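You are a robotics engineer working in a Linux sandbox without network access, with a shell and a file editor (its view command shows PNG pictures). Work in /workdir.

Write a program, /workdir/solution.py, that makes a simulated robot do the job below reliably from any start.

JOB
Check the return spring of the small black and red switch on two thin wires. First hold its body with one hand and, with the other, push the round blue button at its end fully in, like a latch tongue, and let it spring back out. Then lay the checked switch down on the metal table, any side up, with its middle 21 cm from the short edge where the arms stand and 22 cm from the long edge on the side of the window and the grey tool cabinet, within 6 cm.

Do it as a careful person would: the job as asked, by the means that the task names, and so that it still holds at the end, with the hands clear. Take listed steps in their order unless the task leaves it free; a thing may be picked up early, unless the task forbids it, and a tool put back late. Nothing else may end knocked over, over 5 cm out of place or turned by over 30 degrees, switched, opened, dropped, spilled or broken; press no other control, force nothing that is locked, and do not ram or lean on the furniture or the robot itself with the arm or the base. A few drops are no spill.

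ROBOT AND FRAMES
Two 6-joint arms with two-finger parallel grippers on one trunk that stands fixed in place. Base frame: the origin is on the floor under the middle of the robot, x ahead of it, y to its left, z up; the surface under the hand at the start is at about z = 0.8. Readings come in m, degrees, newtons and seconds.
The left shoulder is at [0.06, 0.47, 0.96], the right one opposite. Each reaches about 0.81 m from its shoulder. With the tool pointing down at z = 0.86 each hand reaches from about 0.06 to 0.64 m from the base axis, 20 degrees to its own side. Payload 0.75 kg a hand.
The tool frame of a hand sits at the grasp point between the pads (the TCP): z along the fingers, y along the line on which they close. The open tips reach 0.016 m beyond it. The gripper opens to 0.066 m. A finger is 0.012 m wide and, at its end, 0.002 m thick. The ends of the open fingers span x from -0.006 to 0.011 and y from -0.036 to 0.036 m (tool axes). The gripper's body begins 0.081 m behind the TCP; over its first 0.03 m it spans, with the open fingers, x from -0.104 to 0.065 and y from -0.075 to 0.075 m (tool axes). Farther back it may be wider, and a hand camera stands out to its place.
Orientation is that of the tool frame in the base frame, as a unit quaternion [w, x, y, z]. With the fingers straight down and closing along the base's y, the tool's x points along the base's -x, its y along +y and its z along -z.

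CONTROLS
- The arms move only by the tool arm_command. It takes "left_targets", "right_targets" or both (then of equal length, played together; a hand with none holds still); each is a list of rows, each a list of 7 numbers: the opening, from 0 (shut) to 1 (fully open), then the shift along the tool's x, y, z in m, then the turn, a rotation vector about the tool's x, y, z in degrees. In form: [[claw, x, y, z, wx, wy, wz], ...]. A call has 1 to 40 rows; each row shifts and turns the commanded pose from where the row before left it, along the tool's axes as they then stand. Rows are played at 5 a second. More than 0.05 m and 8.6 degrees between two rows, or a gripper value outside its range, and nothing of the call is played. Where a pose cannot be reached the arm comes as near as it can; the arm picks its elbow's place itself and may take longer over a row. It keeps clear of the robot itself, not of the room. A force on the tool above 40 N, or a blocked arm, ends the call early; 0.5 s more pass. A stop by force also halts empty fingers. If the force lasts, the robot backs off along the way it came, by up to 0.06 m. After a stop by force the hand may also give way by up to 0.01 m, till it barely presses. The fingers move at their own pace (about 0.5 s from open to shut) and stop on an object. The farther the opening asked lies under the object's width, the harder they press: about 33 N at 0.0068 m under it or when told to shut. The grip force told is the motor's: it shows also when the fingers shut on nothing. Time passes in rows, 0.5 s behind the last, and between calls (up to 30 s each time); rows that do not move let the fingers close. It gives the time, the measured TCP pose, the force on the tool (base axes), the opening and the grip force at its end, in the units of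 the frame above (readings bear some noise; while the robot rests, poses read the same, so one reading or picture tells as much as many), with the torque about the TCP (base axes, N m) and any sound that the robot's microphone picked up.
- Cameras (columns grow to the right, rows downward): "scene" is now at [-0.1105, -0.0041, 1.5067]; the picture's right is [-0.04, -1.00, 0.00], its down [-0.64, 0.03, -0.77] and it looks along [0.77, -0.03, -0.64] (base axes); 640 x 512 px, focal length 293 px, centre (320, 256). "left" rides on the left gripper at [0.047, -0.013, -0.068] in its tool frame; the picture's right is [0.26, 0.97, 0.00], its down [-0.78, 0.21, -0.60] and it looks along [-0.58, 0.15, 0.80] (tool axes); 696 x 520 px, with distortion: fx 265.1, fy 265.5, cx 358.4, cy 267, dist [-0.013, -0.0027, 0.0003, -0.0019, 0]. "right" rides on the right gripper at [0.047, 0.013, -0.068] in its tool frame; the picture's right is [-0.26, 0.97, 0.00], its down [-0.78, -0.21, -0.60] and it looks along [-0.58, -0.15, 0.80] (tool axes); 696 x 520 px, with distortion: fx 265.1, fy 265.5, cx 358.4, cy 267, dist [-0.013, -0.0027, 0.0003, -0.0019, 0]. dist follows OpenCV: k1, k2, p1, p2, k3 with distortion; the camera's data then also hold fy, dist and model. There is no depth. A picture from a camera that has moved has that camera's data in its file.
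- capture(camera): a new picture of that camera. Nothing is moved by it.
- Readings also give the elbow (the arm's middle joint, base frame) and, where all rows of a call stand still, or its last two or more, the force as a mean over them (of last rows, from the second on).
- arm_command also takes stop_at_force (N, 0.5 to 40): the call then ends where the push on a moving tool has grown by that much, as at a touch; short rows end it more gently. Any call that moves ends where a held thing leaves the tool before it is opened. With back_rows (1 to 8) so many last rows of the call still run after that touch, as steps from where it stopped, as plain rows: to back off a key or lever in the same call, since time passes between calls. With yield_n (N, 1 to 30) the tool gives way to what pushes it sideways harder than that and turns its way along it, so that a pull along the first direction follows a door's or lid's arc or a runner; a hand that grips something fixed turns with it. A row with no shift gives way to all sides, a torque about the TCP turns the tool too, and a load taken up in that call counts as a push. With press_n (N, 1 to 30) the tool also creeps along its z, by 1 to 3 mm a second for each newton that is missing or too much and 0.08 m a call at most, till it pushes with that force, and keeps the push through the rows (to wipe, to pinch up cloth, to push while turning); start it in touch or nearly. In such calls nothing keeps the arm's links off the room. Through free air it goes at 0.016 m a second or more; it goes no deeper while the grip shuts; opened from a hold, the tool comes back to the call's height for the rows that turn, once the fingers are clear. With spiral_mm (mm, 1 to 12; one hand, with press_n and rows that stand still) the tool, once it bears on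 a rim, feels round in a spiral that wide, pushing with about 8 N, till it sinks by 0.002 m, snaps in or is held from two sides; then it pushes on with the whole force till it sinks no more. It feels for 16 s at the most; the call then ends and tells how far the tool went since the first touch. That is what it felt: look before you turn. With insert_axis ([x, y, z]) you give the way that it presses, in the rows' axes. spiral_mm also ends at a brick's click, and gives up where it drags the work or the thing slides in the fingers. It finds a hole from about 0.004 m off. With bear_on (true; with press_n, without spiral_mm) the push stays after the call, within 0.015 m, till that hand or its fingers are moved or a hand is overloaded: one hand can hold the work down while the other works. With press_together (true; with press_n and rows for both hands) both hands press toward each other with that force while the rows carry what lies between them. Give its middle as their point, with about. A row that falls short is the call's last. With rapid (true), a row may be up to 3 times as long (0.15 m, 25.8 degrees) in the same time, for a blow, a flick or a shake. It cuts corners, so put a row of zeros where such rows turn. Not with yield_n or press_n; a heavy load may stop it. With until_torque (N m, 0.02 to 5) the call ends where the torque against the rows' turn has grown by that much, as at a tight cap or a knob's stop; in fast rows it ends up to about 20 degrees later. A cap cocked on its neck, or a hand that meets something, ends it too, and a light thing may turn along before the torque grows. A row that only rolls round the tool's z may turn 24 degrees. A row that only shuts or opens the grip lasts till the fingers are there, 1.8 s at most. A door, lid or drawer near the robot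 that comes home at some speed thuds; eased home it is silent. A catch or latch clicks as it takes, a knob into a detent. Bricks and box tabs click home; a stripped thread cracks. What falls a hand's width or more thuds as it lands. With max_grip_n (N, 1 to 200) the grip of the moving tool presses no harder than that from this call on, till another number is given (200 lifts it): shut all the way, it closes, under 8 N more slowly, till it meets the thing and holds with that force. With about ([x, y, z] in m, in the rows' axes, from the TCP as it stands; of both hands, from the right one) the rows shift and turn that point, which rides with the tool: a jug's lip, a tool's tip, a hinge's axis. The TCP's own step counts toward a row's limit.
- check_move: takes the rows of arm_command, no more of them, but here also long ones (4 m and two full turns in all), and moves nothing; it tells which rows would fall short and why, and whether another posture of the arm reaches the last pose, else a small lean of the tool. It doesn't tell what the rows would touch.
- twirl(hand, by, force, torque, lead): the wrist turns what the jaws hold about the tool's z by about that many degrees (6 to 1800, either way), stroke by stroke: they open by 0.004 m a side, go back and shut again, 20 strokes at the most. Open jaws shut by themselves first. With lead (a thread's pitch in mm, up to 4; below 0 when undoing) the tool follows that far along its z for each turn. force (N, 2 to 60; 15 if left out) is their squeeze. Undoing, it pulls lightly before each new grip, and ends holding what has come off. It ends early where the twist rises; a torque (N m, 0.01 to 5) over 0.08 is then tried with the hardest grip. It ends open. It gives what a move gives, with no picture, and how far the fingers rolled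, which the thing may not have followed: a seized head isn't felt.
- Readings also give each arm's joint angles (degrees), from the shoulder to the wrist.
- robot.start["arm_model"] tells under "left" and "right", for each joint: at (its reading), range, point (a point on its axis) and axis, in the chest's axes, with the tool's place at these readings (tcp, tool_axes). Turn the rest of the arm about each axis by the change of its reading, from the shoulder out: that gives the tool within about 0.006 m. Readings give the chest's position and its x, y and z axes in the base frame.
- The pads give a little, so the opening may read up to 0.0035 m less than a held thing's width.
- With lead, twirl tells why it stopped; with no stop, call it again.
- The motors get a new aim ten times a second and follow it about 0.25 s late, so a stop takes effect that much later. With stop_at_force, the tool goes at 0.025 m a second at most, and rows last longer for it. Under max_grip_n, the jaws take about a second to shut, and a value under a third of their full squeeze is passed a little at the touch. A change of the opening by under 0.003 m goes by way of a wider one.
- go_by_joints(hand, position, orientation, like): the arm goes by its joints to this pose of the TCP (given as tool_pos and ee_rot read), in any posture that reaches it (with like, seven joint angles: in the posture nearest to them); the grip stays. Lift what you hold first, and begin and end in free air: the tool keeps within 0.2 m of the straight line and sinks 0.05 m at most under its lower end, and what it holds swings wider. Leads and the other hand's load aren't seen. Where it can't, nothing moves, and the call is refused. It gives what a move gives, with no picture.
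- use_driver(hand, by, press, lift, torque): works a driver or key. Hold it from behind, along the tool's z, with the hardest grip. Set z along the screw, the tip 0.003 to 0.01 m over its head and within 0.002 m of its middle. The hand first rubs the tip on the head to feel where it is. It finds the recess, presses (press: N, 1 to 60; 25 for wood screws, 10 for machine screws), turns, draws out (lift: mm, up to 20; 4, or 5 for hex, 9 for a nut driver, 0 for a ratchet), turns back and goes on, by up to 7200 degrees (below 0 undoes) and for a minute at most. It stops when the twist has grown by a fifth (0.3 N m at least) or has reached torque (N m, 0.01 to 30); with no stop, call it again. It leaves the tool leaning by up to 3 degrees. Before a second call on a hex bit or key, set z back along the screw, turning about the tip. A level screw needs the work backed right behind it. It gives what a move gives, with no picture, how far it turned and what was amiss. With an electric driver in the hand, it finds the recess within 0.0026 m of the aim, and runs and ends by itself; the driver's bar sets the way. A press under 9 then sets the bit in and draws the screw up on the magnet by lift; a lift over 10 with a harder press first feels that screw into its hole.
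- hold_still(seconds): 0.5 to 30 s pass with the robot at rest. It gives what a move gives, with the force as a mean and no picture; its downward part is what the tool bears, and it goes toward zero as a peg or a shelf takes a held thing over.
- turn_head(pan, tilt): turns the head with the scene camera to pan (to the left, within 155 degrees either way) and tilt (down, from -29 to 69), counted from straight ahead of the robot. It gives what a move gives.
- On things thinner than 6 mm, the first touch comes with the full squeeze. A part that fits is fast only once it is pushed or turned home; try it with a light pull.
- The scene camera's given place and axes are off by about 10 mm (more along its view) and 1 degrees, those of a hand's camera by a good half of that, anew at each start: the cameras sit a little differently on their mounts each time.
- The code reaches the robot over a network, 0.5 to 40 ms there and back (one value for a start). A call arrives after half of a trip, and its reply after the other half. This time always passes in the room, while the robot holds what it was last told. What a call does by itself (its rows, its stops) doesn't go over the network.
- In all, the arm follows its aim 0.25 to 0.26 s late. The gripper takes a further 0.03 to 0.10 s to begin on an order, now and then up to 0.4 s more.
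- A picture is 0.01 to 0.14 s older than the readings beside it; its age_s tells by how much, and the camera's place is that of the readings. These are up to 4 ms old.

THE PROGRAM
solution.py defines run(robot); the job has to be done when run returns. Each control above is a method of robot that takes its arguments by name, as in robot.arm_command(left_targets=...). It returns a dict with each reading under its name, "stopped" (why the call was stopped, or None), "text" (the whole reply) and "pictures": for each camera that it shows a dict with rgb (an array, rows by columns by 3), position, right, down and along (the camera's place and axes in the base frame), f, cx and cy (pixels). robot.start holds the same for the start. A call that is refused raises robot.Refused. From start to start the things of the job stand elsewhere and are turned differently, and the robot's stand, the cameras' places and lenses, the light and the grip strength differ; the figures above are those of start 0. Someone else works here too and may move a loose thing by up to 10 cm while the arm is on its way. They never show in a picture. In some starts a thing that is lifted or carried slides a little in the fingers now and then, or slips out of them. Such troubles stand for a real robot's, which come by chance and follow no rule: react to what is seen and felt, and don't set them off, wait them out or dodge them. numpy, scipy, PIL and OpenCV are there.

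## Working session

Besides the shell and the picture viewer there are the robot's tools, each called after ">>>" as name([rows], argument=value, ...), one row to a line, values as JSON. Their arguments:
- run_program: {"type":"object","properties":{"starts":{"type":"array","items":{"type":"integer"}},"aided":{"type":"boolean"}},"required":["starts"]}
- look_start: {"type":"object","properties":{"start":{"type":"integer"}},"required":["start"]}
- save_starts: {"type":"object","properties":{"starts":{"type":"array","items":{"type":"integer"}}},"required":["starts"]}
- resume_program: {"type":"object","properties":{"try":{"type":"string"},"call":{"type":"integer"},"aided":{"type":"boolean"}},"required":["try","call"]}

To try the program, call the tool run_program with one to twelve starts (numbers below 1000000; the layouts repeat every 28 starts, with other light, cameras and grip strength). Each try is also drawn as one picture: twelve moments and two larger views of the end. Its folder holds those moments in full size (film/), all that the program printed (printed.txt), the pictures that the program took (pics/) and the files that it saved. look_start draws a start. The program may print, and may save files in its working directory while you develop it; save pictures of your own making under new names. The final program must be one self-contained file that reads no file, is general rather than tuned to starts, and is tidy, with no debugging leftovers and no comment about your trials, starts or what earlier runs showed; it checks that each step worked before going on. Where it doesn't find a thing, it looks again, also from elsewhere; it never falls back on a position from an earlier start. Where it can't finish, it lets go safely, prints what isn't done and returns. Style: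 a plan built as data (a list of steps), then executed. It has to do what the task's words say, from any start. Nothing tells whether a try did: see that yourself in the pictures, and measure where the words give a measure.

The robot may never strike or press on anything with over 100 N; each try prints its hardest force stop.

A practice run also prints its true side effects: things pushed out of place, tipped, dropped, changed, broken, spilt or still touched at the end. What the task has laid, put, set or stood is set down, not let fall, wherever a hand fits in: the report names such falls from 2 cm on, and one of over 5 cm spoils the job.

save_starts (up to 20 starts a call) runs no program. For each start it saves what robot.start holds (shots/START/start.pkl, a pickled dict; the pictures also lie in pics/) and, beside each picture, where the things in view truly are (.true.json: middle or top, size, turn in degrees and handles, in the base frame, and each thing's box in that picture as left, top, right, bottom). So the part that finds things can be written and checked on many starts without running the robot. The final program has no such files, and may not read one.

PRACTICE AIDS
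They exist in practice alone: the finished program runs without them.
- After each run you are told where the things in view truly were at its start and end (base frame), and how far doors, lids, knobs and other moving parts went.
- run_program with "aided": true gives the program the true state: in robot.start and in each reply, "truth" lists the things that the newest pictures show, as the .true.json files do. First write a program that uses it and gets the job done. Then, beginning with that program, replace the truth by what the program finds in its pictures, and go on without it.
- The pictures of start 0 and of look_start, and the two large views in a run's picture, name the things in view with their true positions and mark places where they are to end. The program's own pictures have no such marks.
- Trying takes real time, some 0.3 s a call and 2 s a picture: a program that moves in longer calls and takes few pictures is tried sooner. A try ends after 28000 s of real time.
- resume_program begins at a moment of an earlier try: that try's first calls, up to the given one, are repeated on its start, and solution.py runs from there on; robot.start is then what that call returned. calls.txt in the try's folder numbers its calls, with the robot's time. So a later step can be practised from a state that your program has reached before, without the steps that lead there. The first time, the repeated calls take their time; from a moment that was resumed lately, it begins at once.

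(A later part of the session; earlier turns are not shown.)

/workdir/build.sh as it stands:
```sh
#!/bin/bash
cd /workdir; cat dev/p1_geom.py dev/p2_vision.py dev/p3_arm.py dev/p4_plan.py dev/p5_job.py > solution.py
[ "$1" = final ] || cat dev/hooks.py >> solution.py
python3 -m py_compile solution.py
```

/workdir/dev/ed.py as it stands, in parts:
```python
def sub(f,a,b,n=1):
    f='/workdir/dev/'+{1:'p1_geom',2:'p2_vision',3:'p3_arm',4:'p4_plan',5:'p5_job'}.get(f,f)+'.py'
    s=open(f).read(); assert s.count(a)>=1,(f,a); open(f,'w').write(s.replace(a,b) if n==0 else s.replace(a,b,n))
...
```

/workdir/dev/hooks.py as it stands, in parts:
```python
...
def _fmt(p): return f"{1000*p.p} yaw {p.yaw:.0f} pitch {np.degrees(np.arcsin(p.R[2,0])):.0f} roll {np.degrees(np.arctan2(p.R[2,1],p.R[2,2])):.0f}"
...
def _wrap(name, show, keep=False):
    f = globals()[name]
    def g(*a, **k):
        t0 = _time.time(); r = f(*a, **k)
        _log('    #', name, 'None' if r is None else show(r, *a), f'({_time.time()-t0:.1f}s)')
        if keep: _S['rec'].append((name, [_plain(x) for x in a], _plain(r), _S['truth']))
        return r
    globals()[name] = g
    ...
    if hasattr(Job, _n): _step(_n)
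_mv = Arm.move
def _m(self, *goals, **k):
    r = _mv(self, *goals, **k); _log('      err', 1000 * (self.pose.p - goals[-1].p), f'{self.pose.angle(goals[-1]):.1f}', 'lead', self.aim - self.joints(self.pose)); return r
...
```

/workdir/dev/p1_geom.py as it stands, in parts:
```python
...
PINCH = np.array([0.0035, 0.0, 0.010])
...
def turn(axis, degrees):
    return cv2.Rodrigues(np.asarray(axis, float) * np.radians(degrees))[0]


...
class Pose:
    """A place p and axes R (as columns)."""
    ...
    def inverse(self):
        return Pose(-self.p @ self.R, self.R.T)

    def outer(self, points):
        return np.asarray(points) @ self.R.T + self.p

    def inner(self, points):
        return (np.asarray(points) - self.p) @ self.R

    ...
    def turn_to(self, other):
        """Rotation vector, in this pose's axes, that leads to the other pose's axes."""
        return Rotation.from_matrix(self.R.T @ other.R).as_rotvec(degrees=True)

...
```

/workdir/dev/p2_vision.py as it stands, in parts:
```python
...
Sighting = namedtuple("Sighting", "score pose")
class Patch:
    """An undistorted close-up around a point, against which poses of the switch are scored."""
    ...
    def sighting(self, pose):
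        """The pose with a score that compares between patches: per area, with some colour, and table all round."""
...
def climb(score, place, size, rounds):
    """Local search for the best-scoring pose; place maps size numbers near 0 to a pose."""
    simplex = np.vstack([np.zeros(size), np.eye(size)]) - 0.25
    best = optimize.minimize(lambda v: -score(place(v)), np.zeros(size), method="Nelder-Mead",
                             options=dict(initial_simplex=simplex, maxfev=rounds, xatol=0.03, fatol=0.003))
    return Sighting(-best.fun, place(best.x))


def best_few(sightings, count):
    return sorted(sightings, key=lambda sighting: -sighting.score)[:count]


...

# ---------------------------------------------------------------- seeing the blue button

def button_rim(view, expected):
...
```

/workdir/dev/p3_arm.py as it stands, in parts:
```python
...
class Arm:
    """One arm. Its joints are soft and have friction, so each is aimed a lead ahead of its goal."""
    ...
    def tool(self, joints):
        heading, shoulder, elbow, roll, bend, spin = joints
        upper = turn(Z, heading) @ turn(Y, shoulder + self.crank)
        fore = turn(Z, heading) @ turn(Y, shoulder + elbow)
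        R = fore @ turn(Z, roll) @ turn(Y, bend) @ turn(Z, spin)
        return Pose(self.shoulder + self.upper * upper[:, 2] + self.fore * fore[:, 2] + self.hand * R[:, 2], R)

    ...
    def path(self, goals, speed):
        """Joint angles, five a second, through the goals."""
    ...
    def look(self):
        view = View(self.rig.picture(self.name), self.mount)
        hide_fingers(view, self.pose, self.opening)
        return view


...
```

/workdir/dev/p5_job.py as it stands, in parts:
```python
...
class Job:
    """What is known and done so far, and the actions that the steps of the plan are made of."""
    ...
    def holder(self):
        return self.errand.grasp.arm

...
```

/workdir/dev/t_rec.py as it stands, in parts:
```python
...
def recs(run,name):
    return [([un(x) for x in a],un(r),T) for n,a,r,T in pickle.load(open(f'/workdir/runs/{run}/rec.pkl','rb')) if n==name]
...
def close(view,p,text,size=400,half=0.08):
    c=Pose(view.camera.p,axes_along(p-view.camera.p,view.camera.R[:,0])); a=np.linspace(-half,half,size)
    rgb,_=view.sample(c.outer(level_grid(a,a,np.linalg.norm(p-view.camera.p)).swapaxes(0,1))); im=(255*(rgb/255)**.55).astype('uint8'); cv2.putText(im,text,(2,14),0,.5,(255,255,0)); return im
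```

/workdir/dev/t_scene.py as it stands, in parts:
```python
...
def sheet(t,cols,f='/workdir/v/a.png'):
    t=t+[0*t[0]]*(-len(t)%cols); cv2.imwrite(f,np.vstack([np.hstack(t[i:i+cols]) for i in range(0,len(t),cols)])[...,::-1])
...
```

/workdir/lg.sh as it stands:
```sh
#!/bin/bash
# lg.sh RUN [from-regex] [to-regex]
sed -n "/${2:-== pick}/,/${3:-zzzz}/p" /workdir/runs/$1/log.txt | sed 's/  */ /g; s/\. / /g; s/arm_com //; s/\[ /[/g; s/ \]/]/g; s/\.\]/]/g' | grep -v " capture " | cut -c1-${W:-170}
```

View /workdir/v/a.png

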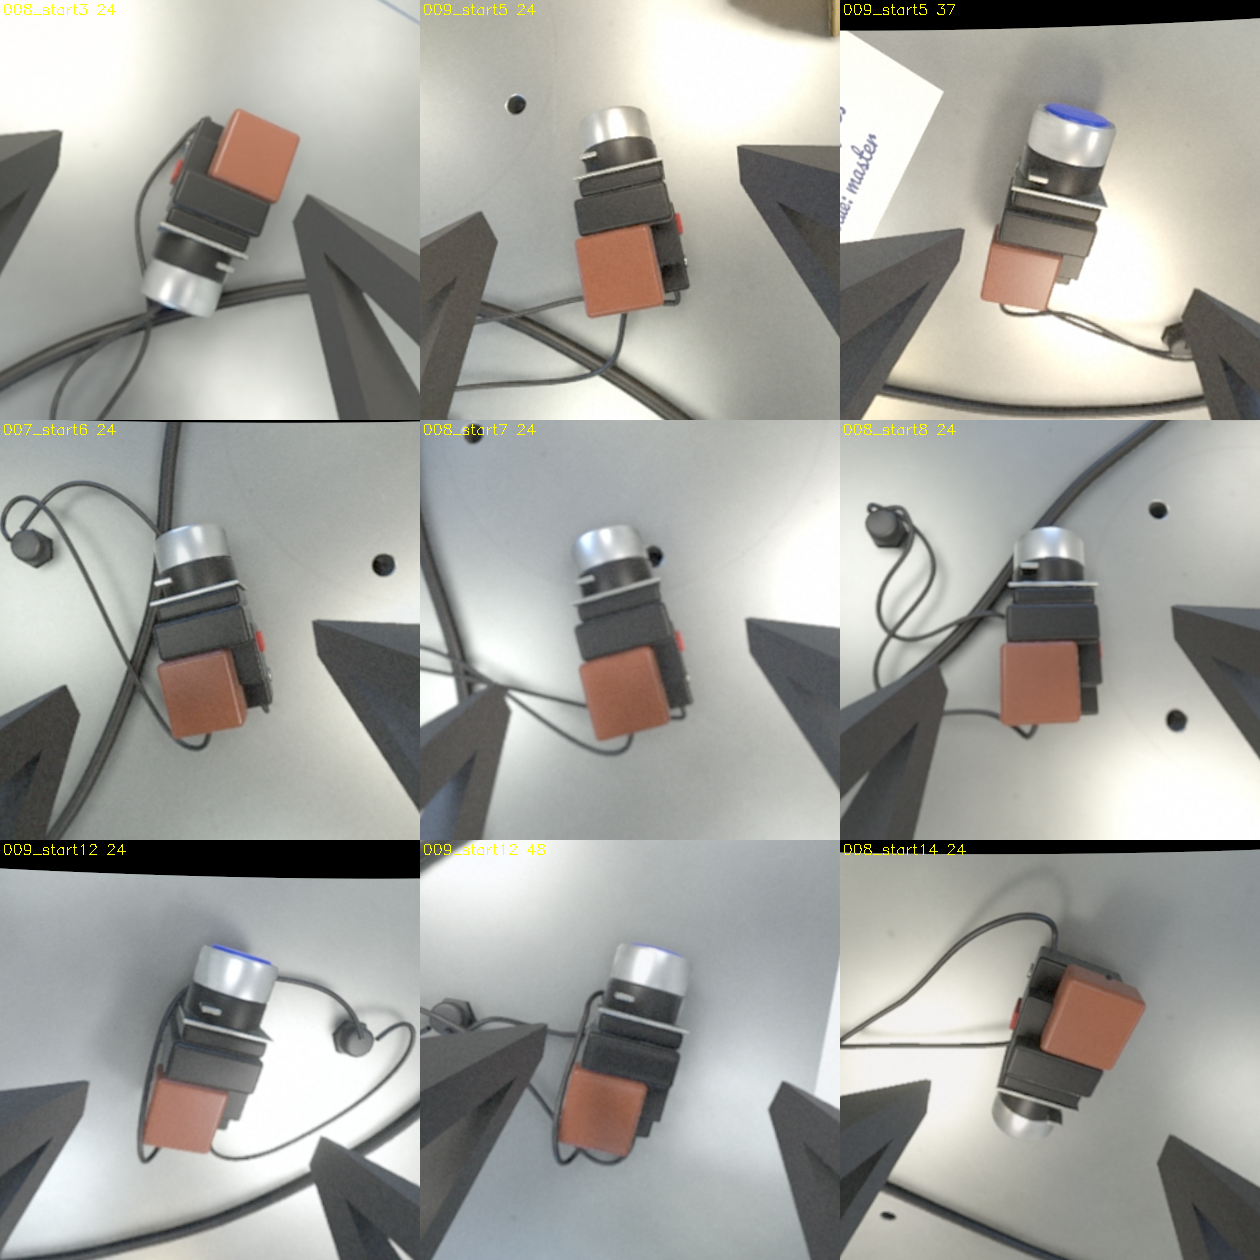

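```bash
cd /workdir && cat dev/ed.py && python3 - <<'E'
import sys; sys.path.insert(0,'dev')
from ed import *
sub(2,'''# ---------------------------------------------------------------- seeing the blue button
''','''def find_hold(view, tool, hold):
    """The tool's pose on the held switch, which may have slid or swivelled between the pads; or None."""
    patch = Patch(view, tool.outer(PINCH), 0.001)

    def slide(start):
        def place(v):
            R = turn(Y, 10 * v[0])
            return Pose(PINCH - R @ PINCH + [0.004 * v[1], 0, 0.004 * v[2]], R) @ start
        return place

    fits = []
    for roll in range(0, 360, 90):
        def score(pose):
            return patch.score(tool @ Pose(pose.p, pose.R @ turn(X, roll)))

        rough = [slide(hold.inverse())([swivel, 0, 0]) for swivel in np.arange(-9, 9.1, 1.5)]
        for start in sorted(rough, key=score)[-3:]:
            pose = climb(score, slide(start), 3, 60).pose
            fits.append(Sighting(patch.sighting(tool @ Pose(pose.p, pose.R @ turn(X, roll))).score, pose))
    best = best_few(fits, 1)[0]
    globals().get("DBG", []).append(fits)
    return best.pose.inverse() if best.score > 0.5 else None


# ---------------------------------------------------------------- seeing the blue button
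''')
h=open('dev/hooks.py').read()
h=h.replace("_mv = Arm.move\n",'''def _hld(r, view, tool, hold):
    t = _S['truth'].get('panel push button'); a, b = tool @ hold.inverse(), tool @ r.inverse()
    return f"moved {1000*a.inner(b.p)} swivel {a.turn_to(b)[1]:.0f} now {_fmt(b)}" + (f" true {1000*np.array(t['centre'])} tilt {t['tilt']}" if t else '')
_wrap('find_hold', _hld, True)
_cy = Job.carry
def _cy2(self, *a, **k):
    try: return _cy(self, *a, **k)
    finally:
        if self.holder.holding: find_hold(self.holder.look(), self.holder.pose, self.hold)
Job.carry = _cy2
_mv = Arm.move
''')
open('dev/hooks.py','w').write(h)
E
./build.sh
```

```text
def sub(f,a,b,n=1):
    f='/workdir/dev/'+{1:'p1_geom',2:'p2_vision',3:'p3_arm',4:'p4_plan',5:'p5_job'}.get(f,f)+'.py'
    s=open(f).read(); assert s.count(a)>=1,(f,a); open(f,'w').write(s.replace(a,b) if n==0 else s.replace(a,b,n))
def between(n,a,b,new):
    f='/workdir/dev/'+{1:'p1_geom',2:'p2_vision',3:'p3_arm',4:'p4_plan',5:'p5_job'}[n]+'.py'; s=open(f).read(); i=s.index(a); j=s.index(b,i) if b else len(s); open(f,'w').write(s[:i]+new+s[j:])
```

>>> run_program(starts=[3,12,14,31,42,34], aided=true)

```text
start 3: the program ran to its end; ended at 392 s after 264 calls; force stops 6, the hardest at 40 N; side effects: none; picture: runs/010_start3/film.png
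truly, at the start (base frame, m): panel push button middle [0.567, 0.024, 0.817], turned 94.0 degrees; aluminium plate top [0.4, 0.15, 0.8], turned 90.0 degrees; felt pen cap middle [0.371, 0.273, 0.806], turned 37.0 degrees; slim felt pen middle [0.336, 0.318, 0.806], turned 37.0 degrees; screwdriver middle [0.327, -0.197, 0.808], turned -54.0 degrees; paper slip middle [0.373, 0.123, 0.8], its own corners [[0.407, 0.08, 0.8], [0.4, 0.17, 0.8], [0.34, 0.165, 0.8], [0.347, 0.076, 0.8]], 100% lying open; ruler middle [0.5, -0.13, 0.801], turned -180.0 degrees; pendant cable middle [0.518, 0.081, 0.729]
truly, at the end (base frame, m): panel push button middle [0.477, 0.126, 0.818], turned -179.0 degrees; blue button middle [0.441, 0.126, 0.818], slid to -0.0 (shut 0.0, open 0.004); aluminium plate top [0.4, 0.15, 0.8], turned 90.0 degrees; slim felt pen middle [0.336, 0.318, 0.806], turned 37.0 degrees; felt pen cap middle [0.371, 0.273, 0.806], turned 37.0 degrees; screwdriver middle [0.327, -0.197, 0.808], turned -54.0 degrees
truly, parts that move: blue button slides from 0 (shut) to 4 (open) mm: -0 at the start, -0 to 1 on the way, -0 at the end
Could not push the blue button in and let it spring back: the wires hold the switch back.
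Could not hold the switch's body: the switch slipped out of the fingers.
Could not push the blue button in and let it spring back: the wires hold the switch back.
Could not hold the switch's body: the wires hold the switch back.
Could not push the blue button in and let it spring back: the wires hold the switch back.
Could not hold the switch's body: the wires hold the switch back.
Could not hold the switch's body: the wires hold the switch back.
Could not push the blue button in and let it spring back: the switch is held back.
Could not push the blue button in and let it spring back: the switch is held back.
Could not hold the switch's body: the wires hold the switch back.
Not done: hold the switch's body; push the blue button in and let it spring back; lay the switch at its place; see it lie there with the hands clear.

start 12: the program ran to its end; ended at 124 s after 93 calls; force stops 0; side effects: none; picture: runs/010_start12/film.png
truly, at the start (base frame, m): panel push button middle [0.497, 0.074, 0.817], turned 84.0 degrees; blue button middle [0.502, 0.11, 0.816], slid to -0.0 (shut 0.0, open 0.004); aluminium plate top [0.4, 0.1, 0.8], turned 90.0 degrees; felt pen cap middle [0.371, 0.223, 0.806], turned 37.0 degrees; slim felt pen middle [0.336, 0.268, 0.806], turned 37.0 degrees; paper slip middle [0.373, 0.072, 0.8], its own corners [[0.407, 0.03, 0.8], [0.4, 0.119, 0.8], [0.34, 0.115, 0.8], [0.347, 0.025, 0.8]], 100% lying open; screwdriver middle [0.327, -0.247, 0.808], turned -54.0 degrees; button wire middle [0.503, 0.079, 0.815]; button wire middle [0.559, 0.05, 0.804]; ruler middle [0.5, -0.18, 0.801], turned 180.0 degrees; pendant cable middle [0.521, 0.028, 0.729]
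truly, at the end (base frame, m): panel push button middle [0.484, 0.156, 0.817], turned -173.0 degrees; blue button middle [0.448, 0.153, 0.816], slid to -0.0 (shut 0.0, open 0.004); aluminium plate top [0.4, 0.1, 0.8], turned 90.0 degrees; slim felt pen middle [0.336, 0.268, 0.806], turned 37.0 degrees; screwdriver middle [0.327, -0.247, 0.808], turned -54.0 degrees; felt pen cap middle [0.371, 0.223, 0.806], turned 37.0 degrees; ruler middle [0.5, -0.18, 0.801], turned 180.0 degrees
truly, parts that move: blue button slides from 0 (shut) to 4 (open) mm: -0 at the start, -0 to 4 on the way, -0 at the end
Could not push the blue button in and let it spring back: the wires hold the switch back.
Done: the button went fully in and sprang back, and the switch lies at its place.

start 14: the program ran to its end; ended at 86 s after 63 calls; force stops 0; side effects: none; picture: runs/010_start14/film.png
truly, at the start (base frame, m): panel push button middle [0.581, 0.229, 0.817], turned -31.0 degrees; aluminium plate top [0.4, 0.1, 0.8], turned 90.0 degrees; screwdriver middle [0.327, -0.247, 0.808], turned -54.0 degrees; ruler middle [0.5, -0.18, 0.801], turned -180.0 degrees; paper slip middle [0.373, 0.073, 0.8], its own corners [[0.407, 0.03, 0.8], [0.4, 0.12, 0.8], [0.34, 0.115, 0.8], [0.347, 0.026, 0.8]], 100% lying open; pendant cable middle [0.521, 0.029, 0.729]; felt pen cap middle [0.371, 0.223, 0.806], turned 37.0 degrees
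truly, at the end (base frame, m): panel push button middle [0.51, 0.165, 0.82], turned -147.0 degrees; aluminium plate top [0.4, 0.1, 0.8], turned 90.0 degrees; slim felt pen middle [0.336, 0.268, 0.806], turned 37.0 degrees; screwdriver middle [0.327, -0.247, 0.808], turned -54.0 degrees; felt pen cap middle [0.371, 0.223, 0.806], turned 37.0 degrees; ruler middle [0.5, -0.18, 0.801], turned -180.0 degrees
truly, parts that move: emergency stop button slides from 0 (shut) to 5 (open) mm: 0 at the start, 0 to 0 on the way, 0 at the end; pendant minus key slides from 0 (shut) to 2 (open) mm: -0 at the start, -0 to -0 on the way, -0 at the end; blue button slides from 0 (shut) to 4 (open) mm: -0 at the start, -0 to 4 on the way, -0 at the end
Done: the button went fully in and sprang back, and the switch lies at its place.

start 31: the program ran to its end; ended at 331 s after 228 calls; force stops 11, the hardest at 40 N; side effects: none; picture: runs/010_start31/film.png
truly, at the start (base frame, m): panel push button middle [0.567, 0.024, 0.817], turned 94.0 degrees; blue button middle [0.566, 0.057, 0.816], slid to 0.0029 (shut 0.0, open 0.004); aluminium plate top [0.4, 0.15, 0.8], turned 90.0 degrees; screwdriver middle [0.327, -0.197, 0.808], turned -54.0 degrees; felt pen cap middle [0.371, 0.273, 0.806], turned 37.0 degrees; slim felt pen middle [0.336, 0.318, 0.806], turned 37.0 degrees; ruler middle [0.5, -0.13, 0.801], turned 180.0 degrees; paper slip middle [0.373, 0.122, 0.8], its own corners [[0.407, 0.08, 0.8], [0.4, 0.169, 0.8], [0.34, 0.165, 0.8], [0.347, 0.075, 0.8]], 100% lying open; pendant cable middle [0.518, 0.081, 0.729]; folded cardboard strip middle [0.759, -0.141, 0.852], turned 93.0 degrees
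truly, at the end (base frame, m): panel push button middle [0.523, 0.108, 0.817], turned -111.0 degrees; blue button middle [0.508, 0.075, 0.816], slid to -0.0 (shut 0.0, open 0.004); aluminium plate top [0.4, 0.15, 0.8], turned 90.0 degrees; slim felt pen middle [0.336, 0.318, 0.806], turned 37.0 degrees; felt pen cap middle [0.371, 0.273, 0.806], turned 37.0 degrees; screwdriver middle [0.327, -0.197, 0.808], turned -54.0 degrees
truly, parts that move: blue button slides from 0 (shut) to 4 (open) mm: 2.9 at the start, -0 to 2.9 on the way, -0 at the end
Could not push the blue button in and let it spring back: the switch is held back.
Could not hold the switch's body: the switch is held back.
Could not hold the switch's body: the switch slipped out of the fingers.
Could not push the blue button in and let it spring back: the switch is held back.
Could not hold the switch's body: the wires hold the switch back.
Could not hold the switch's body: the switch slipped out of the fingers.
Could not push the blue button in and let it spring back: the switch is held back.
Could not hold the switch's body: the wires hold the switch back.
Could not hold the switch's body: the switch slipped out of the fingers.
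Could not push the blue button in and let it spring back: the wires hold the switch back.
Not done: hold the switch's body; push the blue button in and let it spring back; lay the switch at its place; see it lie there with the hands clear.

start 42: the program ran to its end; ended at 79 s after 66 calls; force stops 0; side effects: none; picture: runs/010_start42/film.png
truly, at the start (base frame, m): panel push button middle [0.581, 0.229, 0.817], turned -31.0 degrees; aluminium plate top [0.4, 0.1, 0.8], turned 90.0 degrees; screwdriver middle [0.327, -0.247, 0.808], turned -54.0 degrees; felt pen cap middle [0.371, 0.223, 0.806], turned 37.0 degrees; slim felt pen middle [0.336, 0.268, 0.806], turned 37.0 degrees; ruler middle [0.5, -0.18, 0.801], turned -180.0 degrees; paper slip middle [0.373, 0.073, 0.8], its own corners [[0.407, 0.03, 0.8], [0.4, 0.12, 0.8], [0.34, 0.115, 0.8], [0.347, 0.026, 0.8]], 100% lying open; button wire middle [0.553, 0.168, 0.809]; button wire middle [0.569, 0.176, 0.811]; pendant cable middle [0.521, 0.029, 0.729]
truly, at the end (base frame, m): panel push button middle [0.506, 0.16, 0.82], turned -159.0 degrees; aluminium plate top [0.4, 0.1, 0.8], turned 90.0 degrees; slim felt pen middle [0.336, 0.268, 0.806], turned 37.0 degrees; screwdriver middle [0.327, -0.247, 0.808], turned -54.0 degrees; felt pen cap middle [0.371, 0.223, 0.806], turned 37.0 degrees; ruler middle [0.5, -0.18, 0.801], turned -180.0 degrees
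truly, parts that move: emergency stop button slides from 0 (shut) to 5 (open) mm: 0 at the start, 0 to 0 on the way, 0 at the end; pendant minus key slides from 0 (shut) to 2 (open) mm: -0 at the start, -0 to -0 on the way, -0 at the end; pendant run key slides from 0 (shut) to 2 (open) mm: -0 at the start, -0 to -0 on the way, -0 at the end; blue button slides from 0 (shut) to 4 (open) mm: -0 at the start, -0 to 4 on the way, -0 at the end
Done: the button went fully in and sprang back, and the switch lies at its place.

start 34: the program ran to its end; ended at 78 s after 61 calls; force stops 0; side effects: none; picture: runs/010_start34/film.png
truly, at the start (base frame, m): panel push button middle [0.614, -0.189, 0.819], turned 72.0 degrees; aluminium plate top [0.4, -0.1, 0.8], turned 90.0 degrees; slim felt pen middle [0.336, 0.068, 0.806], turned 37.0 degrees; felt pen cap middle [0.371, 0.023, 0.806], turned 37.0 degrees; paper slip middle [0.373, -0.128, 0.8], its own corners [[0.407, -0.17, 0.8], [0.4, -0.081, 0.8], [0.34, -0.085, 0.8], [0.347, -0.175, 0.8]], 100% lying open; screwdriver middle [0.327, -0.447, 0.808], turned -54.0 degrees; ruler middle [0.5, -0.38, 0.801], turned 180.0 degrees; button wire middle [0.578, -0.159, 0.813]; button wire middle [0.611, -0.157, 0.807]; pendant cable middle [0.521, -0.172, 0.729]
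truly, at the end (base frame, m): panel push button middle [0.497, -0.029, 0.818], turned 91.0 degrees; blue button middle [0.498, 0.006, 0.815], slid to -0.0 (shut 0.0, open 0.004); aluminium plate top [0.4, -0.1, 0.8], turned 90.0 degrees; screwdriver middle [0.327, -0.447, 0.808], turned -54.0 degrees; ruler middle [0.5, -0.38, 0.801], turned 180.0 degrees; paper slip middle [0.373, -0.128, 0.8], its own corners [[0.407, -0.17, 0.8], [0.4, -0.081, 0.8], [0.34, -0.085, 0.8], [0.347, -0.175, 0.8]], 100% lying open
truly, parts that move: blue button slides from 0 (shut) to 4 (open) mm: -0 at the start, -0 to 4 on the way, -0 at the end
Done: the button went fully in and sprang back, and the switch lies at its place.
```

```bash
cd /workdir && cat > dev/t_w.py <<'E'
from t_rec import *
ims=[]
for run in sys.argv[1:]:
    R=[x for x in recs(run,'find_switch') if x[1] and x[0][0].camera.p[2]<1.2 and x[0][0].camera.p[2]>0.915]
    for a,r,T in R[:8]:
        ims.append(close(a[0],r.pose.p,f'{run} {a[0].n}',330,0.085))
sheet(ims,4)
E
cd dev && python3 t_w.py 010_start3 010_start31; cd ..; ./lg.sh 010_start3 | grep -E "errand|find_hold|PRINT|STOP" | cut -c1-190 | head -50
```

```text
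 # check_errand None (0.0s)
 # fetch_errand left flip0 lean -36 roll -5 skew 10 cost 0.7/1.2 d 0.576 j7 -128>-100 rest [453.8 155.8 817] yaw 110 pitch 0 roll 0 (0.9s)
 # find_hold moved [-8.7 0 -4] swivel 54 now [460.7 148.8 850.4] yaw 109 pitch -55 roll -2 true [461 151 853] tilt 55 (0.2s)
 # check_errand left flip1 lean 10 roll 0 skew -0 cost 0.0/1.0 d 0.564 j7 31>-87>-39 check [497 95 852] yaw -90 pitch 32 roll 0 rest [487 225 817] yaw -165 pitch 0 roll 0
 # find_hold moved [0.1 -0 -4.2] swivel 2 now [518 111.7 847.1] yaw -91 pitch 29 roll 3 true [519 116 849] tilt 30 (0.2s)
PRINT Could not push the blue button in and let it spring back: the wires hold the switch back.
 # find_hold moved [0.7 0 -4.9] swivel 2 now [519.5 112.4 836.2] yaw -91 pitch -2 roll 0 true [521 116 840] tilt 2 (0.2s)
 # fetch_errand left flip1 lean 20 roll 0 skew -0 cost 0.1/0.2 d 0.571 j7 -111>-58 rest [453.8 114.2 817] yaw -155 pitch 0 roll 0 (0.8s)
PRINT Could not hold the switch's body: the switch slipped out of the fingers.
 # check_errand left flip1 lean -0 roll 5 skew -0 cost 0.3/0.9 d 0.579 j7 -45>-102>-41 check [497 95 852] yaw -90 pitch 32 roll 0 rest [487 225 817] yaw -165 pitch 0 roll
 # find_hold moved [-0 0 -3.9] swivel 0 now [516.1 112 847.6] yaw -90 pitch 31 roll 3 true [517 116 849] tilt 30 (0.3s)
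PRINT Could not push the blue button in and let it spring back: the wires hold the switch back.
 # find_hold moved [-0.2 -0 -4.6] swivel 1 now [517.3 114.2 835.9] yaw -90 pitch -1 roll 0 true [518 117 839] tilt 2 (0.2s)
 # fetch_errand left flip1 lean 20 roll 0 skew -0 cost 0.1/0.2 d 0.568 j7 -114>-58 rest [453.8 114.2 817] yaw -155 pitch 0 roll 0 (0.9s)
 # find_hold moved [-13.4 -0 -15.6] swivel 18 now [479.2 129.8 837.6] yaw -154 pitch -19 roll 1 true [477 121 855] tilt 29 (0.2s)
PRINT Could not hold the switch's body: the wires hold the switch back.
 98 149.9 right n2 [299 -498 1046.6] F[0 0 0] o66.1 STOP row 1 (left hand): the held thing left the tool; the commanded pose is T[516, 54, 821] -178 12 B-0.0
 # fetch_errand left flip0 lean -10 roll 0 skew -0 cost 0.0/0.0 d 0.571 j7 152>142 rest [453.8 155.8 817] yaw 170 pitch 0 roll 0 (0.8s)
 # find_hold moved [-3.7 -0 6] swivel 19 now [471.3 156.1 864.5] yaw 169 pitch -21 roll 0 true [470 156 863] tilt 18 (0.2s)
 # check_errand left flip1 lean 5 roll 0 skew -0 cost 0.0/0.7 d 0.558 j7 -18>-95>-42 check [497 95 852] yaw -90 pitch 32 roll 0 rest [487 225 817] yaw -165 pitch 0 roll 0
 # find_hold moved [0.9 -0 -3.9] swivel 0 now [514.4 107.6 845.1] yaw -91 pitch 31 roll 3 true [515 112 847] tilt 30 (0.2s)
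PRINT Could not push the blue button in and let it spring back: the wires hold the switch back.
 # find_hold moved [1.2 -0 -4] swivel 1 now [516.2 108.3 838.1] yaw -91 pitch -0 roll -0 true [518 111 841] tilt 1 (0.2s)
 # fetch_errand left flip1 lean 20 roll 0 skew -0 cost 0.1/0.2 d 0.570 j7 -113>-58 rest [453.8 114.2 817] yaw -155 pitch 0 roll 0 (0.8s)
 # find_hold moved [-7.3 0 -10.9] swivel 8 now [476.8 133.8 836.4] yaw -154 pitch -10 roll 0 true [477 129 846] tilt 12 (0.2s)
PRINT Could not hold the switch's body: the wires hold the switch back.
 # find_hold moved [-8.6 0 -10.6] swivel 10 now [481.2 132.9 829.7] yaw -154 pitch -10 roll 1 true [480 127 840] tilt 14 (0.2s)
 # fetch_errand left flip0 lean -0 roll 0 skew -0 cost 0.0/0.0 d 0.540 j7 123>125 rest [453.8 114.2 817] yaw -170 pitch 0 roll 0 (0.8s)
 # find_hold moved [-6.5 0 4.6] swivel 15 now [476.5 127.4 855.2] yaw -170 pitch -17 roll -0 true [475 124 849] tilt 6 (0.1s)
PRINT Could not hold the switch's body: the wires hold the switch back.
 # find_hold moved [-6.3 -0 4.1] swivel 14 now [478.4 128 844.9] yaw -169 pitch -14 roll 0 true [477 124 840] tilt 6 (0.2s)
 # fetch_errand left flip0 lean -0 roll 0 skew -0 cost 0.0/0.0 d 0.530 j7 135>137 rest [452 135 817] yaw 180 pitch 0 roll 0 (0.7s)
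 # find_hold moved [-11.2 -0 8.8] swivel 21 now [473 140.8 859.3] yaw 180 pitch -23 roll -0 true [469 132 844] tilt 8 (0.1s)
 # check_errand left flip1 lean 5 roll 0 skew -0 cost 0.0/0.7 d 0.565 j7 -20>-95>-42 check [497 95 852] yaw -90 pitch 32 roll 0 rest [487 225 817] yaw -165 pitch 0 roll 0
198 301.2 left n27 [502.2 127.4 855.2] F[-12 9 -2] o35.7 STOP row 17 (left hand): 40 N T[499, 123, 847] -144 18 B-0.0
199 302.5 left n11 [510.9 127.4 862.3] F[-10 8 -4] o35.7 STOP row 4 (left hand): 40 N T[509, 121, 854] -132 22 B-0.0
200 303.9 left n12 [513.8 126.3 863.3] F[4 -0 -1] o35.7 STOP row 5 (left hand): 40 N T[512, 120, 856] -127 24 B-0.0
 # find_hold moved [0.4 0 -4.5] swivel -0 now [510.6 116.6 852.7] yaw -129 pitch 18 roll 16 true [512 120 856] tilt 24 (0.2s)
PRINT Could not push the blue button in and let it spring back: the switch is held back.
 # find_hold moved [1.1 -0 -3.5] swivel -2 now [513 114.7 848.5] yaw -129 pitch 2 roll 1 true [515 117 851] tilt 3 (0.2s)
 # fetch_errand left flip1 lean -0 roll 5 skew -0 cost 0.1/0.2 d 0.572 j7 -93>-68 rest [453.8 114.2 817] yaw -155 pitch 0 roll 0 (0.7s)
 # find_hold moved [-6.3 0 -20.4] swivel -33 now [470.8 126.1 826] yaw -155 pitch 32 roll 0 true [476 117 834] tilt 20 (0.2s)
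 # check_errand left flip1 lean -0 roll 0 skew -0 cost 0.0/0.7 d 0.566 j7 -45>-102>-44 check [497 95 852] yaw -90 pitch 32 roll 0 rest [487 225 817] yaw -165 pitch 0 roll
233 351.4 left n16 [503.1 122.5 853.2] F[-10 9 -4] o36.0 STOP row 9 (left hand): 40 N T[500, 119, 844] -144 11 B-0.0
234 352.7 left n11 [508.9 121 860.6] F[-4 4 -4] o36.0 STOP row 4 (left hand): 40 N T[506, 117, 852] -139 14 B-0.0
235 353.8 left n11 [509.8 121.8 862.1] F[-3 3 -3] o36.0 STOP row 4 (left hand): 40 N T[507, 117, 853] -139 16 B-0.0
 # find_hold moved [2.2 0 -3.7] swivel -1 now [505.1 114.5 850] yaw -142 pitch 11 roll 12 true [507 117 853] tilt 16 (0.2s)
PRINT Could not push the blue button in and let it spring back: the switch is held back.
 # find_hold moved [2 -0 -3.4] swivel -1 now [506.6 111.7 845.5] yaw -142 pitch 1 roll 1 true [509 113 848] tilt 2 (0.2s)
 # fetch_errand left flip1 lean -0 roll 5 skew -0 cost 0.1/0.1 d 0.565 j7 -81>-52 rest [453.8 114.2 817] yaw -170 pitch 0 roll 0 (0.7s)
```

View /workdir/v/a.png

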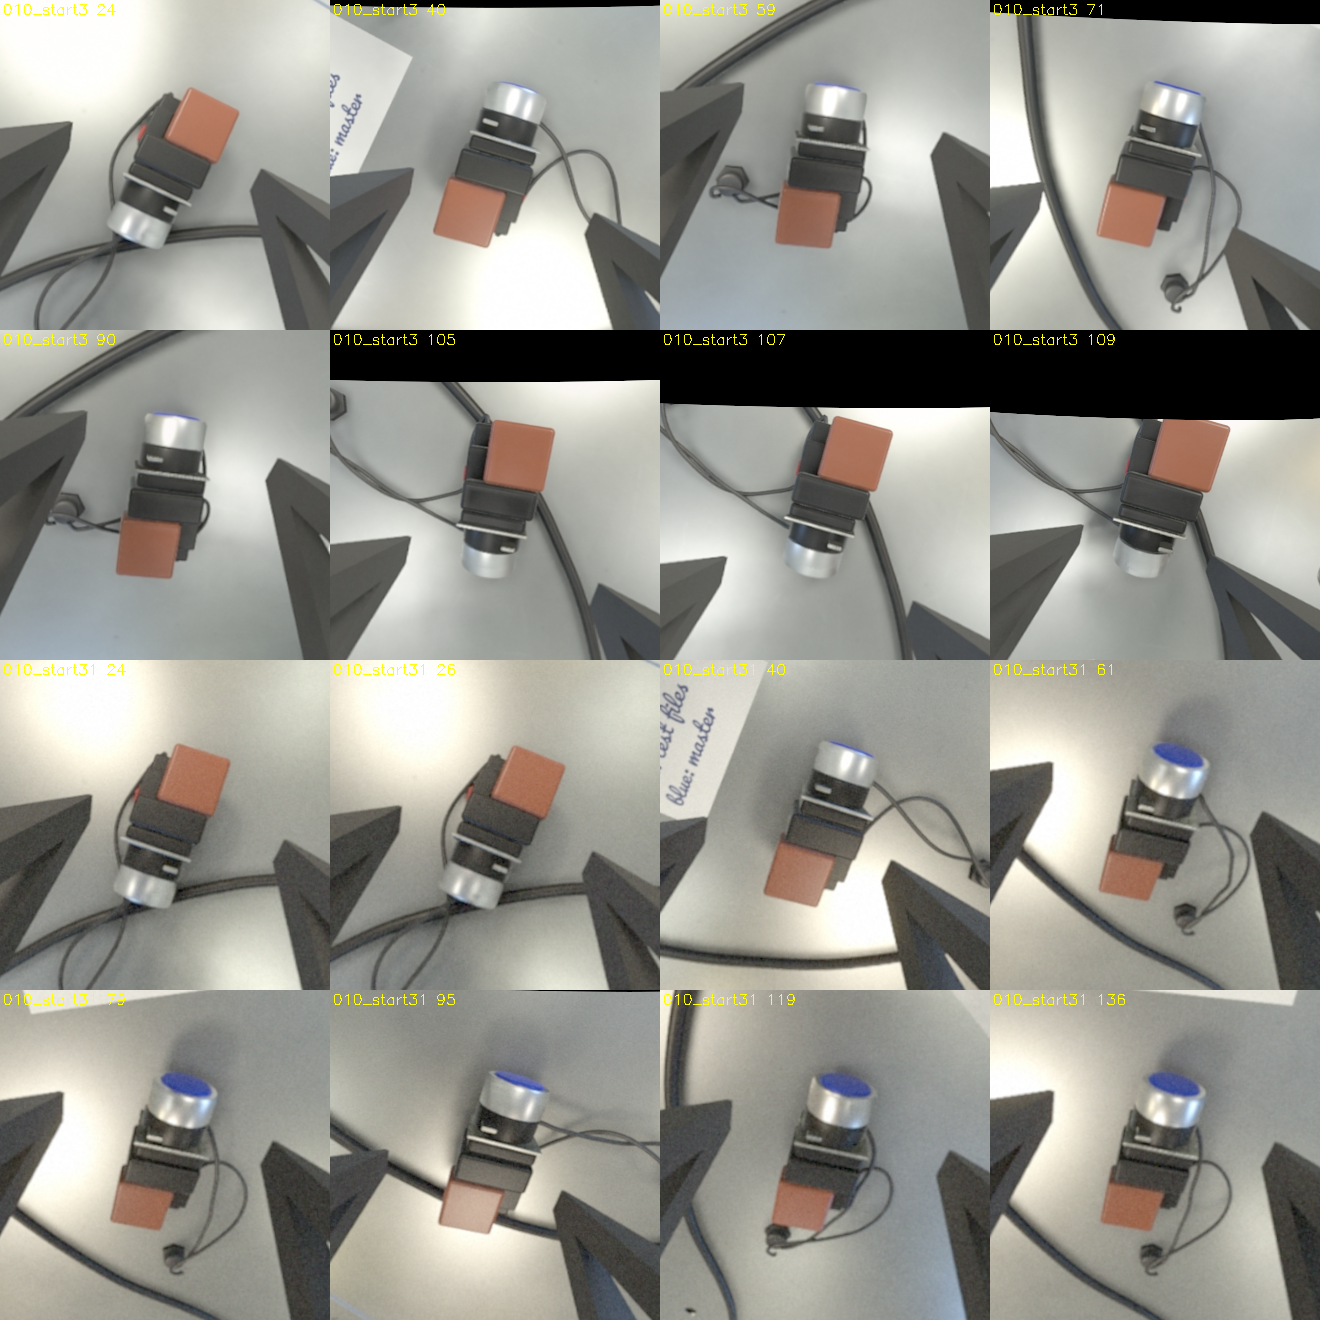

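```bash
cd /workdir && W=150 ./lg.sh 008_start3 '== push_home' '== set_down' | grep -vE "^ err|find_button|button_depth" | sed 's/T\[.*\] -\?[0-9]* //' | head -50; cat dev/t_plan.py
```

```text
== push_home
 58 83.4 right n4 [507.2 61.5 884.8] F[-22 -22 3] o0.0 | [512.6 113.2 848.9] F[1 4 1] o32.9 90 B-0.0
 59 84.5 right n3 [509.2 64.1 883.9] F[-24 -26 4] o0.0 | [514.5 116.3 848.2] F[1 6 -0] o32.9 90 B-0.0
 60 85.6 right n3 [511.2 67.2 882.1] F[-26 -27 4] o0.0 | [516.4 119.6 847.1] F[1 8 1] o32.9 89 B0.0
 61 86.8 right n3 [512.9 70.3 879.8] F[-23 -25 6] o0.0 | [517.6 122 845.7] F[3 10 1] o32.9 89 B0.0016
 62 87.9 right n3 [514 74.2 878.6] F[8 8 1] o0.0 | [520.1 126.5 843.6] F[6 -1 -1] o32.9 STOP row 3 (right hand): 40 N heard: click, click, click T[518
 63 90.6 right n11 [458.2 62.6 949] F[21 19 -3] o0.0 | [518.9 124.5 843.7] F[4 -1 0] o32.9 89 B-0.0
 66 92.3 right n5 [462.3 75.7 938.3] F[-19 -20 -1] o0.0 | [519 124.4 843.8] F[2 -2 -1] o32.9 89 B-0.0
 67 93.4 right n3 [463 74.8 929.8] F[-16 -16 0] o0.0 | [518.9 124.3 843.8] F[2 -1 -1] o32.9 89 B-0.0
 68 94.5 right n3 [464.4 74 927] F[-0 -2 4] o0.0 | [518.8 124.2 843.8] F[2 -2 -0] o32.9 89 B-0.0
 69 95.4 right n2 [463.9 73.9 926.5] F[4 5 5] o0.0 | [518.7 124.1 843.8] F[2 -0 -1] o32.9 89 B-0.0
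== aim
 71 97.6 right n8 [507.1 54.9 896.5] F[-23 -19 1] o0.0 89 B-0.0
 72 98.5 right n2 [508.8 54.8 895.7] F[6 5 5] o0.0 89 B-0.0
 73 99.5 right n2 [508.9 54.7 895.3] F[-16 -12 2] o0.0 89 B-0.0
 74 100.4 right n2 [509.1 54.7 895.4] F[-15 -13 2] o0.0 89 B-0.0
 76 101.6 right n3 [513.4 65.2 891] F[-20 -19 1] o0.0 89 B-0.0
 77 102.5 right n2 [513.9 67.5 895.2] F[-25 -21 2] o0.0 89 B-0.0
 78 103.4 right n2 [513.4 68 893.7] F[8 6 5] o0.0 89 B-0.0
 79 104.3 right n2 [512 66.7 889.4] F[-5 -6 4] o0.0 89 B-0.0
 81 105.3 right n2 [513.1 67 903] F[27 24 -4] o0.0 89 B-0.0
 82 106.5 right n3 [513.3 65.5 895.2] F[6 5 6] o0.0 89 B-0.0
 83 107.4 right n2 [512.7 65.5 891] F[-24 -21 1] o0.0 89 B-0.0
 84 108.3 right n2 [512.7 67.1 893.8] F[-25 -23 1] o0.0 89 B-0.0
 86 109.3 right n2 [511 65.4 887.4] F[9 7 4] o0.0 89 B-0.0
 87 110.2 right n2 [512.1 65.8 888.8] F[-7 -7 3] o0.0 89 B-0.0
 88 111.1 right n2 [512.5 65.6 888.6] F[7 6 3] o0.0 89 B-0.0
 89 112.0 right n2 [512.6 65.6 888.4] F[-10 -9 1] o0.0 89 B-0.0
== push_home
 91 113.6 right n5 [513.8 74.7 884.7] F[-12 -12 4] o0.0 | [518.3 123.7 843.9] F[2 0 -0] o32.9 89 B-0.0
 92 114.8 right n3 [515.5 77.1 882.7] F[-26 -25 3] o0.0 | [519.7 126.3 843.5] F[2 2 -2] o32.9 89 B0.0
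 93 115.9 right n3 [517.4 80.8 881.2] F[-27 -26 4] o0.0 | [521.5 129.1 843] F[3 3 -1] o32.9 89 B0.0013
 94 117.0 right n3 [519.4 83.5 879.9] F[-27 -27 3] o0.0 | [523.5 132.1 842.3] F[3 4 -1] o32.9 89 B0.0016
 95 118.2 right n3 [521.5 87.7 878.5] F[23 21 2] o0.0 | [526 136.8 841] F[3 -1 -0] o32.9 STOP row 3 (right hand): 40 N 89 B0.001
 96 119.3 right n11 [520.6 80.5 892.1] F[-27 -24 0] o0.0 | [526 136.6 841.1] F[2 -1 1] o32.9 STOP row 3 (right hand): 40 N 89 B-
 97 123.4 right n18 [464.2 77.1 928.2] F[23 22 -2] o0.0 | [526 136.8 841.1] F[1 -0 0] o32.9 89 B-0.0
100 124.7 right n3 [469.4 84.8 914.1] F[-21 -20 0] o0.0 | [526.1 136.8 841.1] F[1 -1 0] o32.9 89 B-0.0
== aim
102 126.7 right n7 [517.8 67.8 884.4] F[-26 -20 1] o0.0 89 B-0.0
104 127.9 right n3 [520.4 81.3 883.1] F[-28 -25 1] o0.0 89 B-0.0
105 128.8 right n2 [521.4 81.3 884.2] F[-17 -15 3] o0.0 89 B-0.0
106 129.8 right n2 [521.6 81 884] F[20 18 -4] o0.0 89 B-0.0
107 130.7 right n2 [521.6 80.8 884.1] F[22 21 -2] o0.0 89 B-0.0
109 131.8 right n2 [519.2 77.5 875.8] F[-12 -10 0] o0.0 STOP row 2 (right hand): 40 N 89 B-0.0
110 132.9 right n3 [522 78.9 889.1] F[21 18 -5] o0.0 89 B-0.0
111 133.8 right n2 [520.8 78.2 886.2] F[9 8 5] o0.0 89 B-0.0
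112 134.7 right n2 [521 78.5 886.2] F[1 -0 3] o0.0 89 B-0.0
113 135.6 right n2 [520.7 77.7 883.6] F[8 6 5] o0.0 89 B-0.0
== push_home
115 137.0 right n4 [523.7 84.2 875.4] F[-27 -26 3] o0.0 | [526.8 138 841.1] F[1 -0 -1] o32.9 89 B-0.0
exec(''.join(open(f'/workdir/dev/{n}.py').read() for n in ('p1_geom','p2_vision','p3_arm','p4_plan')))
import pickle,json,time,types,sys
sys.path.insert(0,'/workdir/dev'); from t_scene import truth
np.set_printoptions(precision=2,suppress=True,linewidth=200)
def desc(e,sw):
    if e is None: return 'NONE'
    g=e.grasp; flip=int(g.grip.R[1,1]<0); a=Rotation.from_matrix(g.grip.R@FINGERS_DOWN@turn(Z,180*flip)).as_euler('ZXY',degrees=True)
    o=f"{g.arm.name} flip{flip} lean {-a[2]:.0f} roll {a[1]:.0f} skew {a[0]:.0f} cost {g.cost:.1f}/{e.cost:.1f} d {np.linalg.norm(g.arm.wrist(sw@g.grip)):.3f} j7 "+'>'.join(f'{g.arm.joints(p@g.grip)[5]:.0f}' for p in (sw,e.check,e.rest) if p)
    if e.check: o+=f" check {e.check.p[:2]} yaw {e.check.yaw:.0f} pitch {np.degrees(np.arcsin(e.check.R[2,0])):.0f}"
    return o+f" rest {e.rest.p[:2]} {e.rest.yaw:.0f}"
if __name__=='__main__':
  for s in range(18):
    d=pickle.load(open(f'/workdir/shots/{s}/start.pkl','rb')); y0=truth(s,'aluminium plate')['top'][1]; t=truth(s,'panel push button')
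    rig=Rig(types.SimpleNamespace(start=d)); T=Table(Pose([.27,y0+.3,.8],np.eye(3)),.7); sw=lying(t['centre'],t['yaw']); t0=time.time()
    e=check_errand(rig,T,sw,FIRM_GRIPS); print(s,y0,sw.p[:2],t['yaw'],end=' ')
    if e is None:
        e=fetch_errand(rig,T,sw,ANY_GRIPS); print('FETCH',desc(e,sw),end='\n      ')
        if e: sw=e.rest; e=check_errand(rig,T,sw,FIRM_GRIPS)
    print(desc(e,sw),round(time.time()-t0,1))
  print([(a.crank,a.upper,a.fore,a.hand) for a in rig.arms])
```

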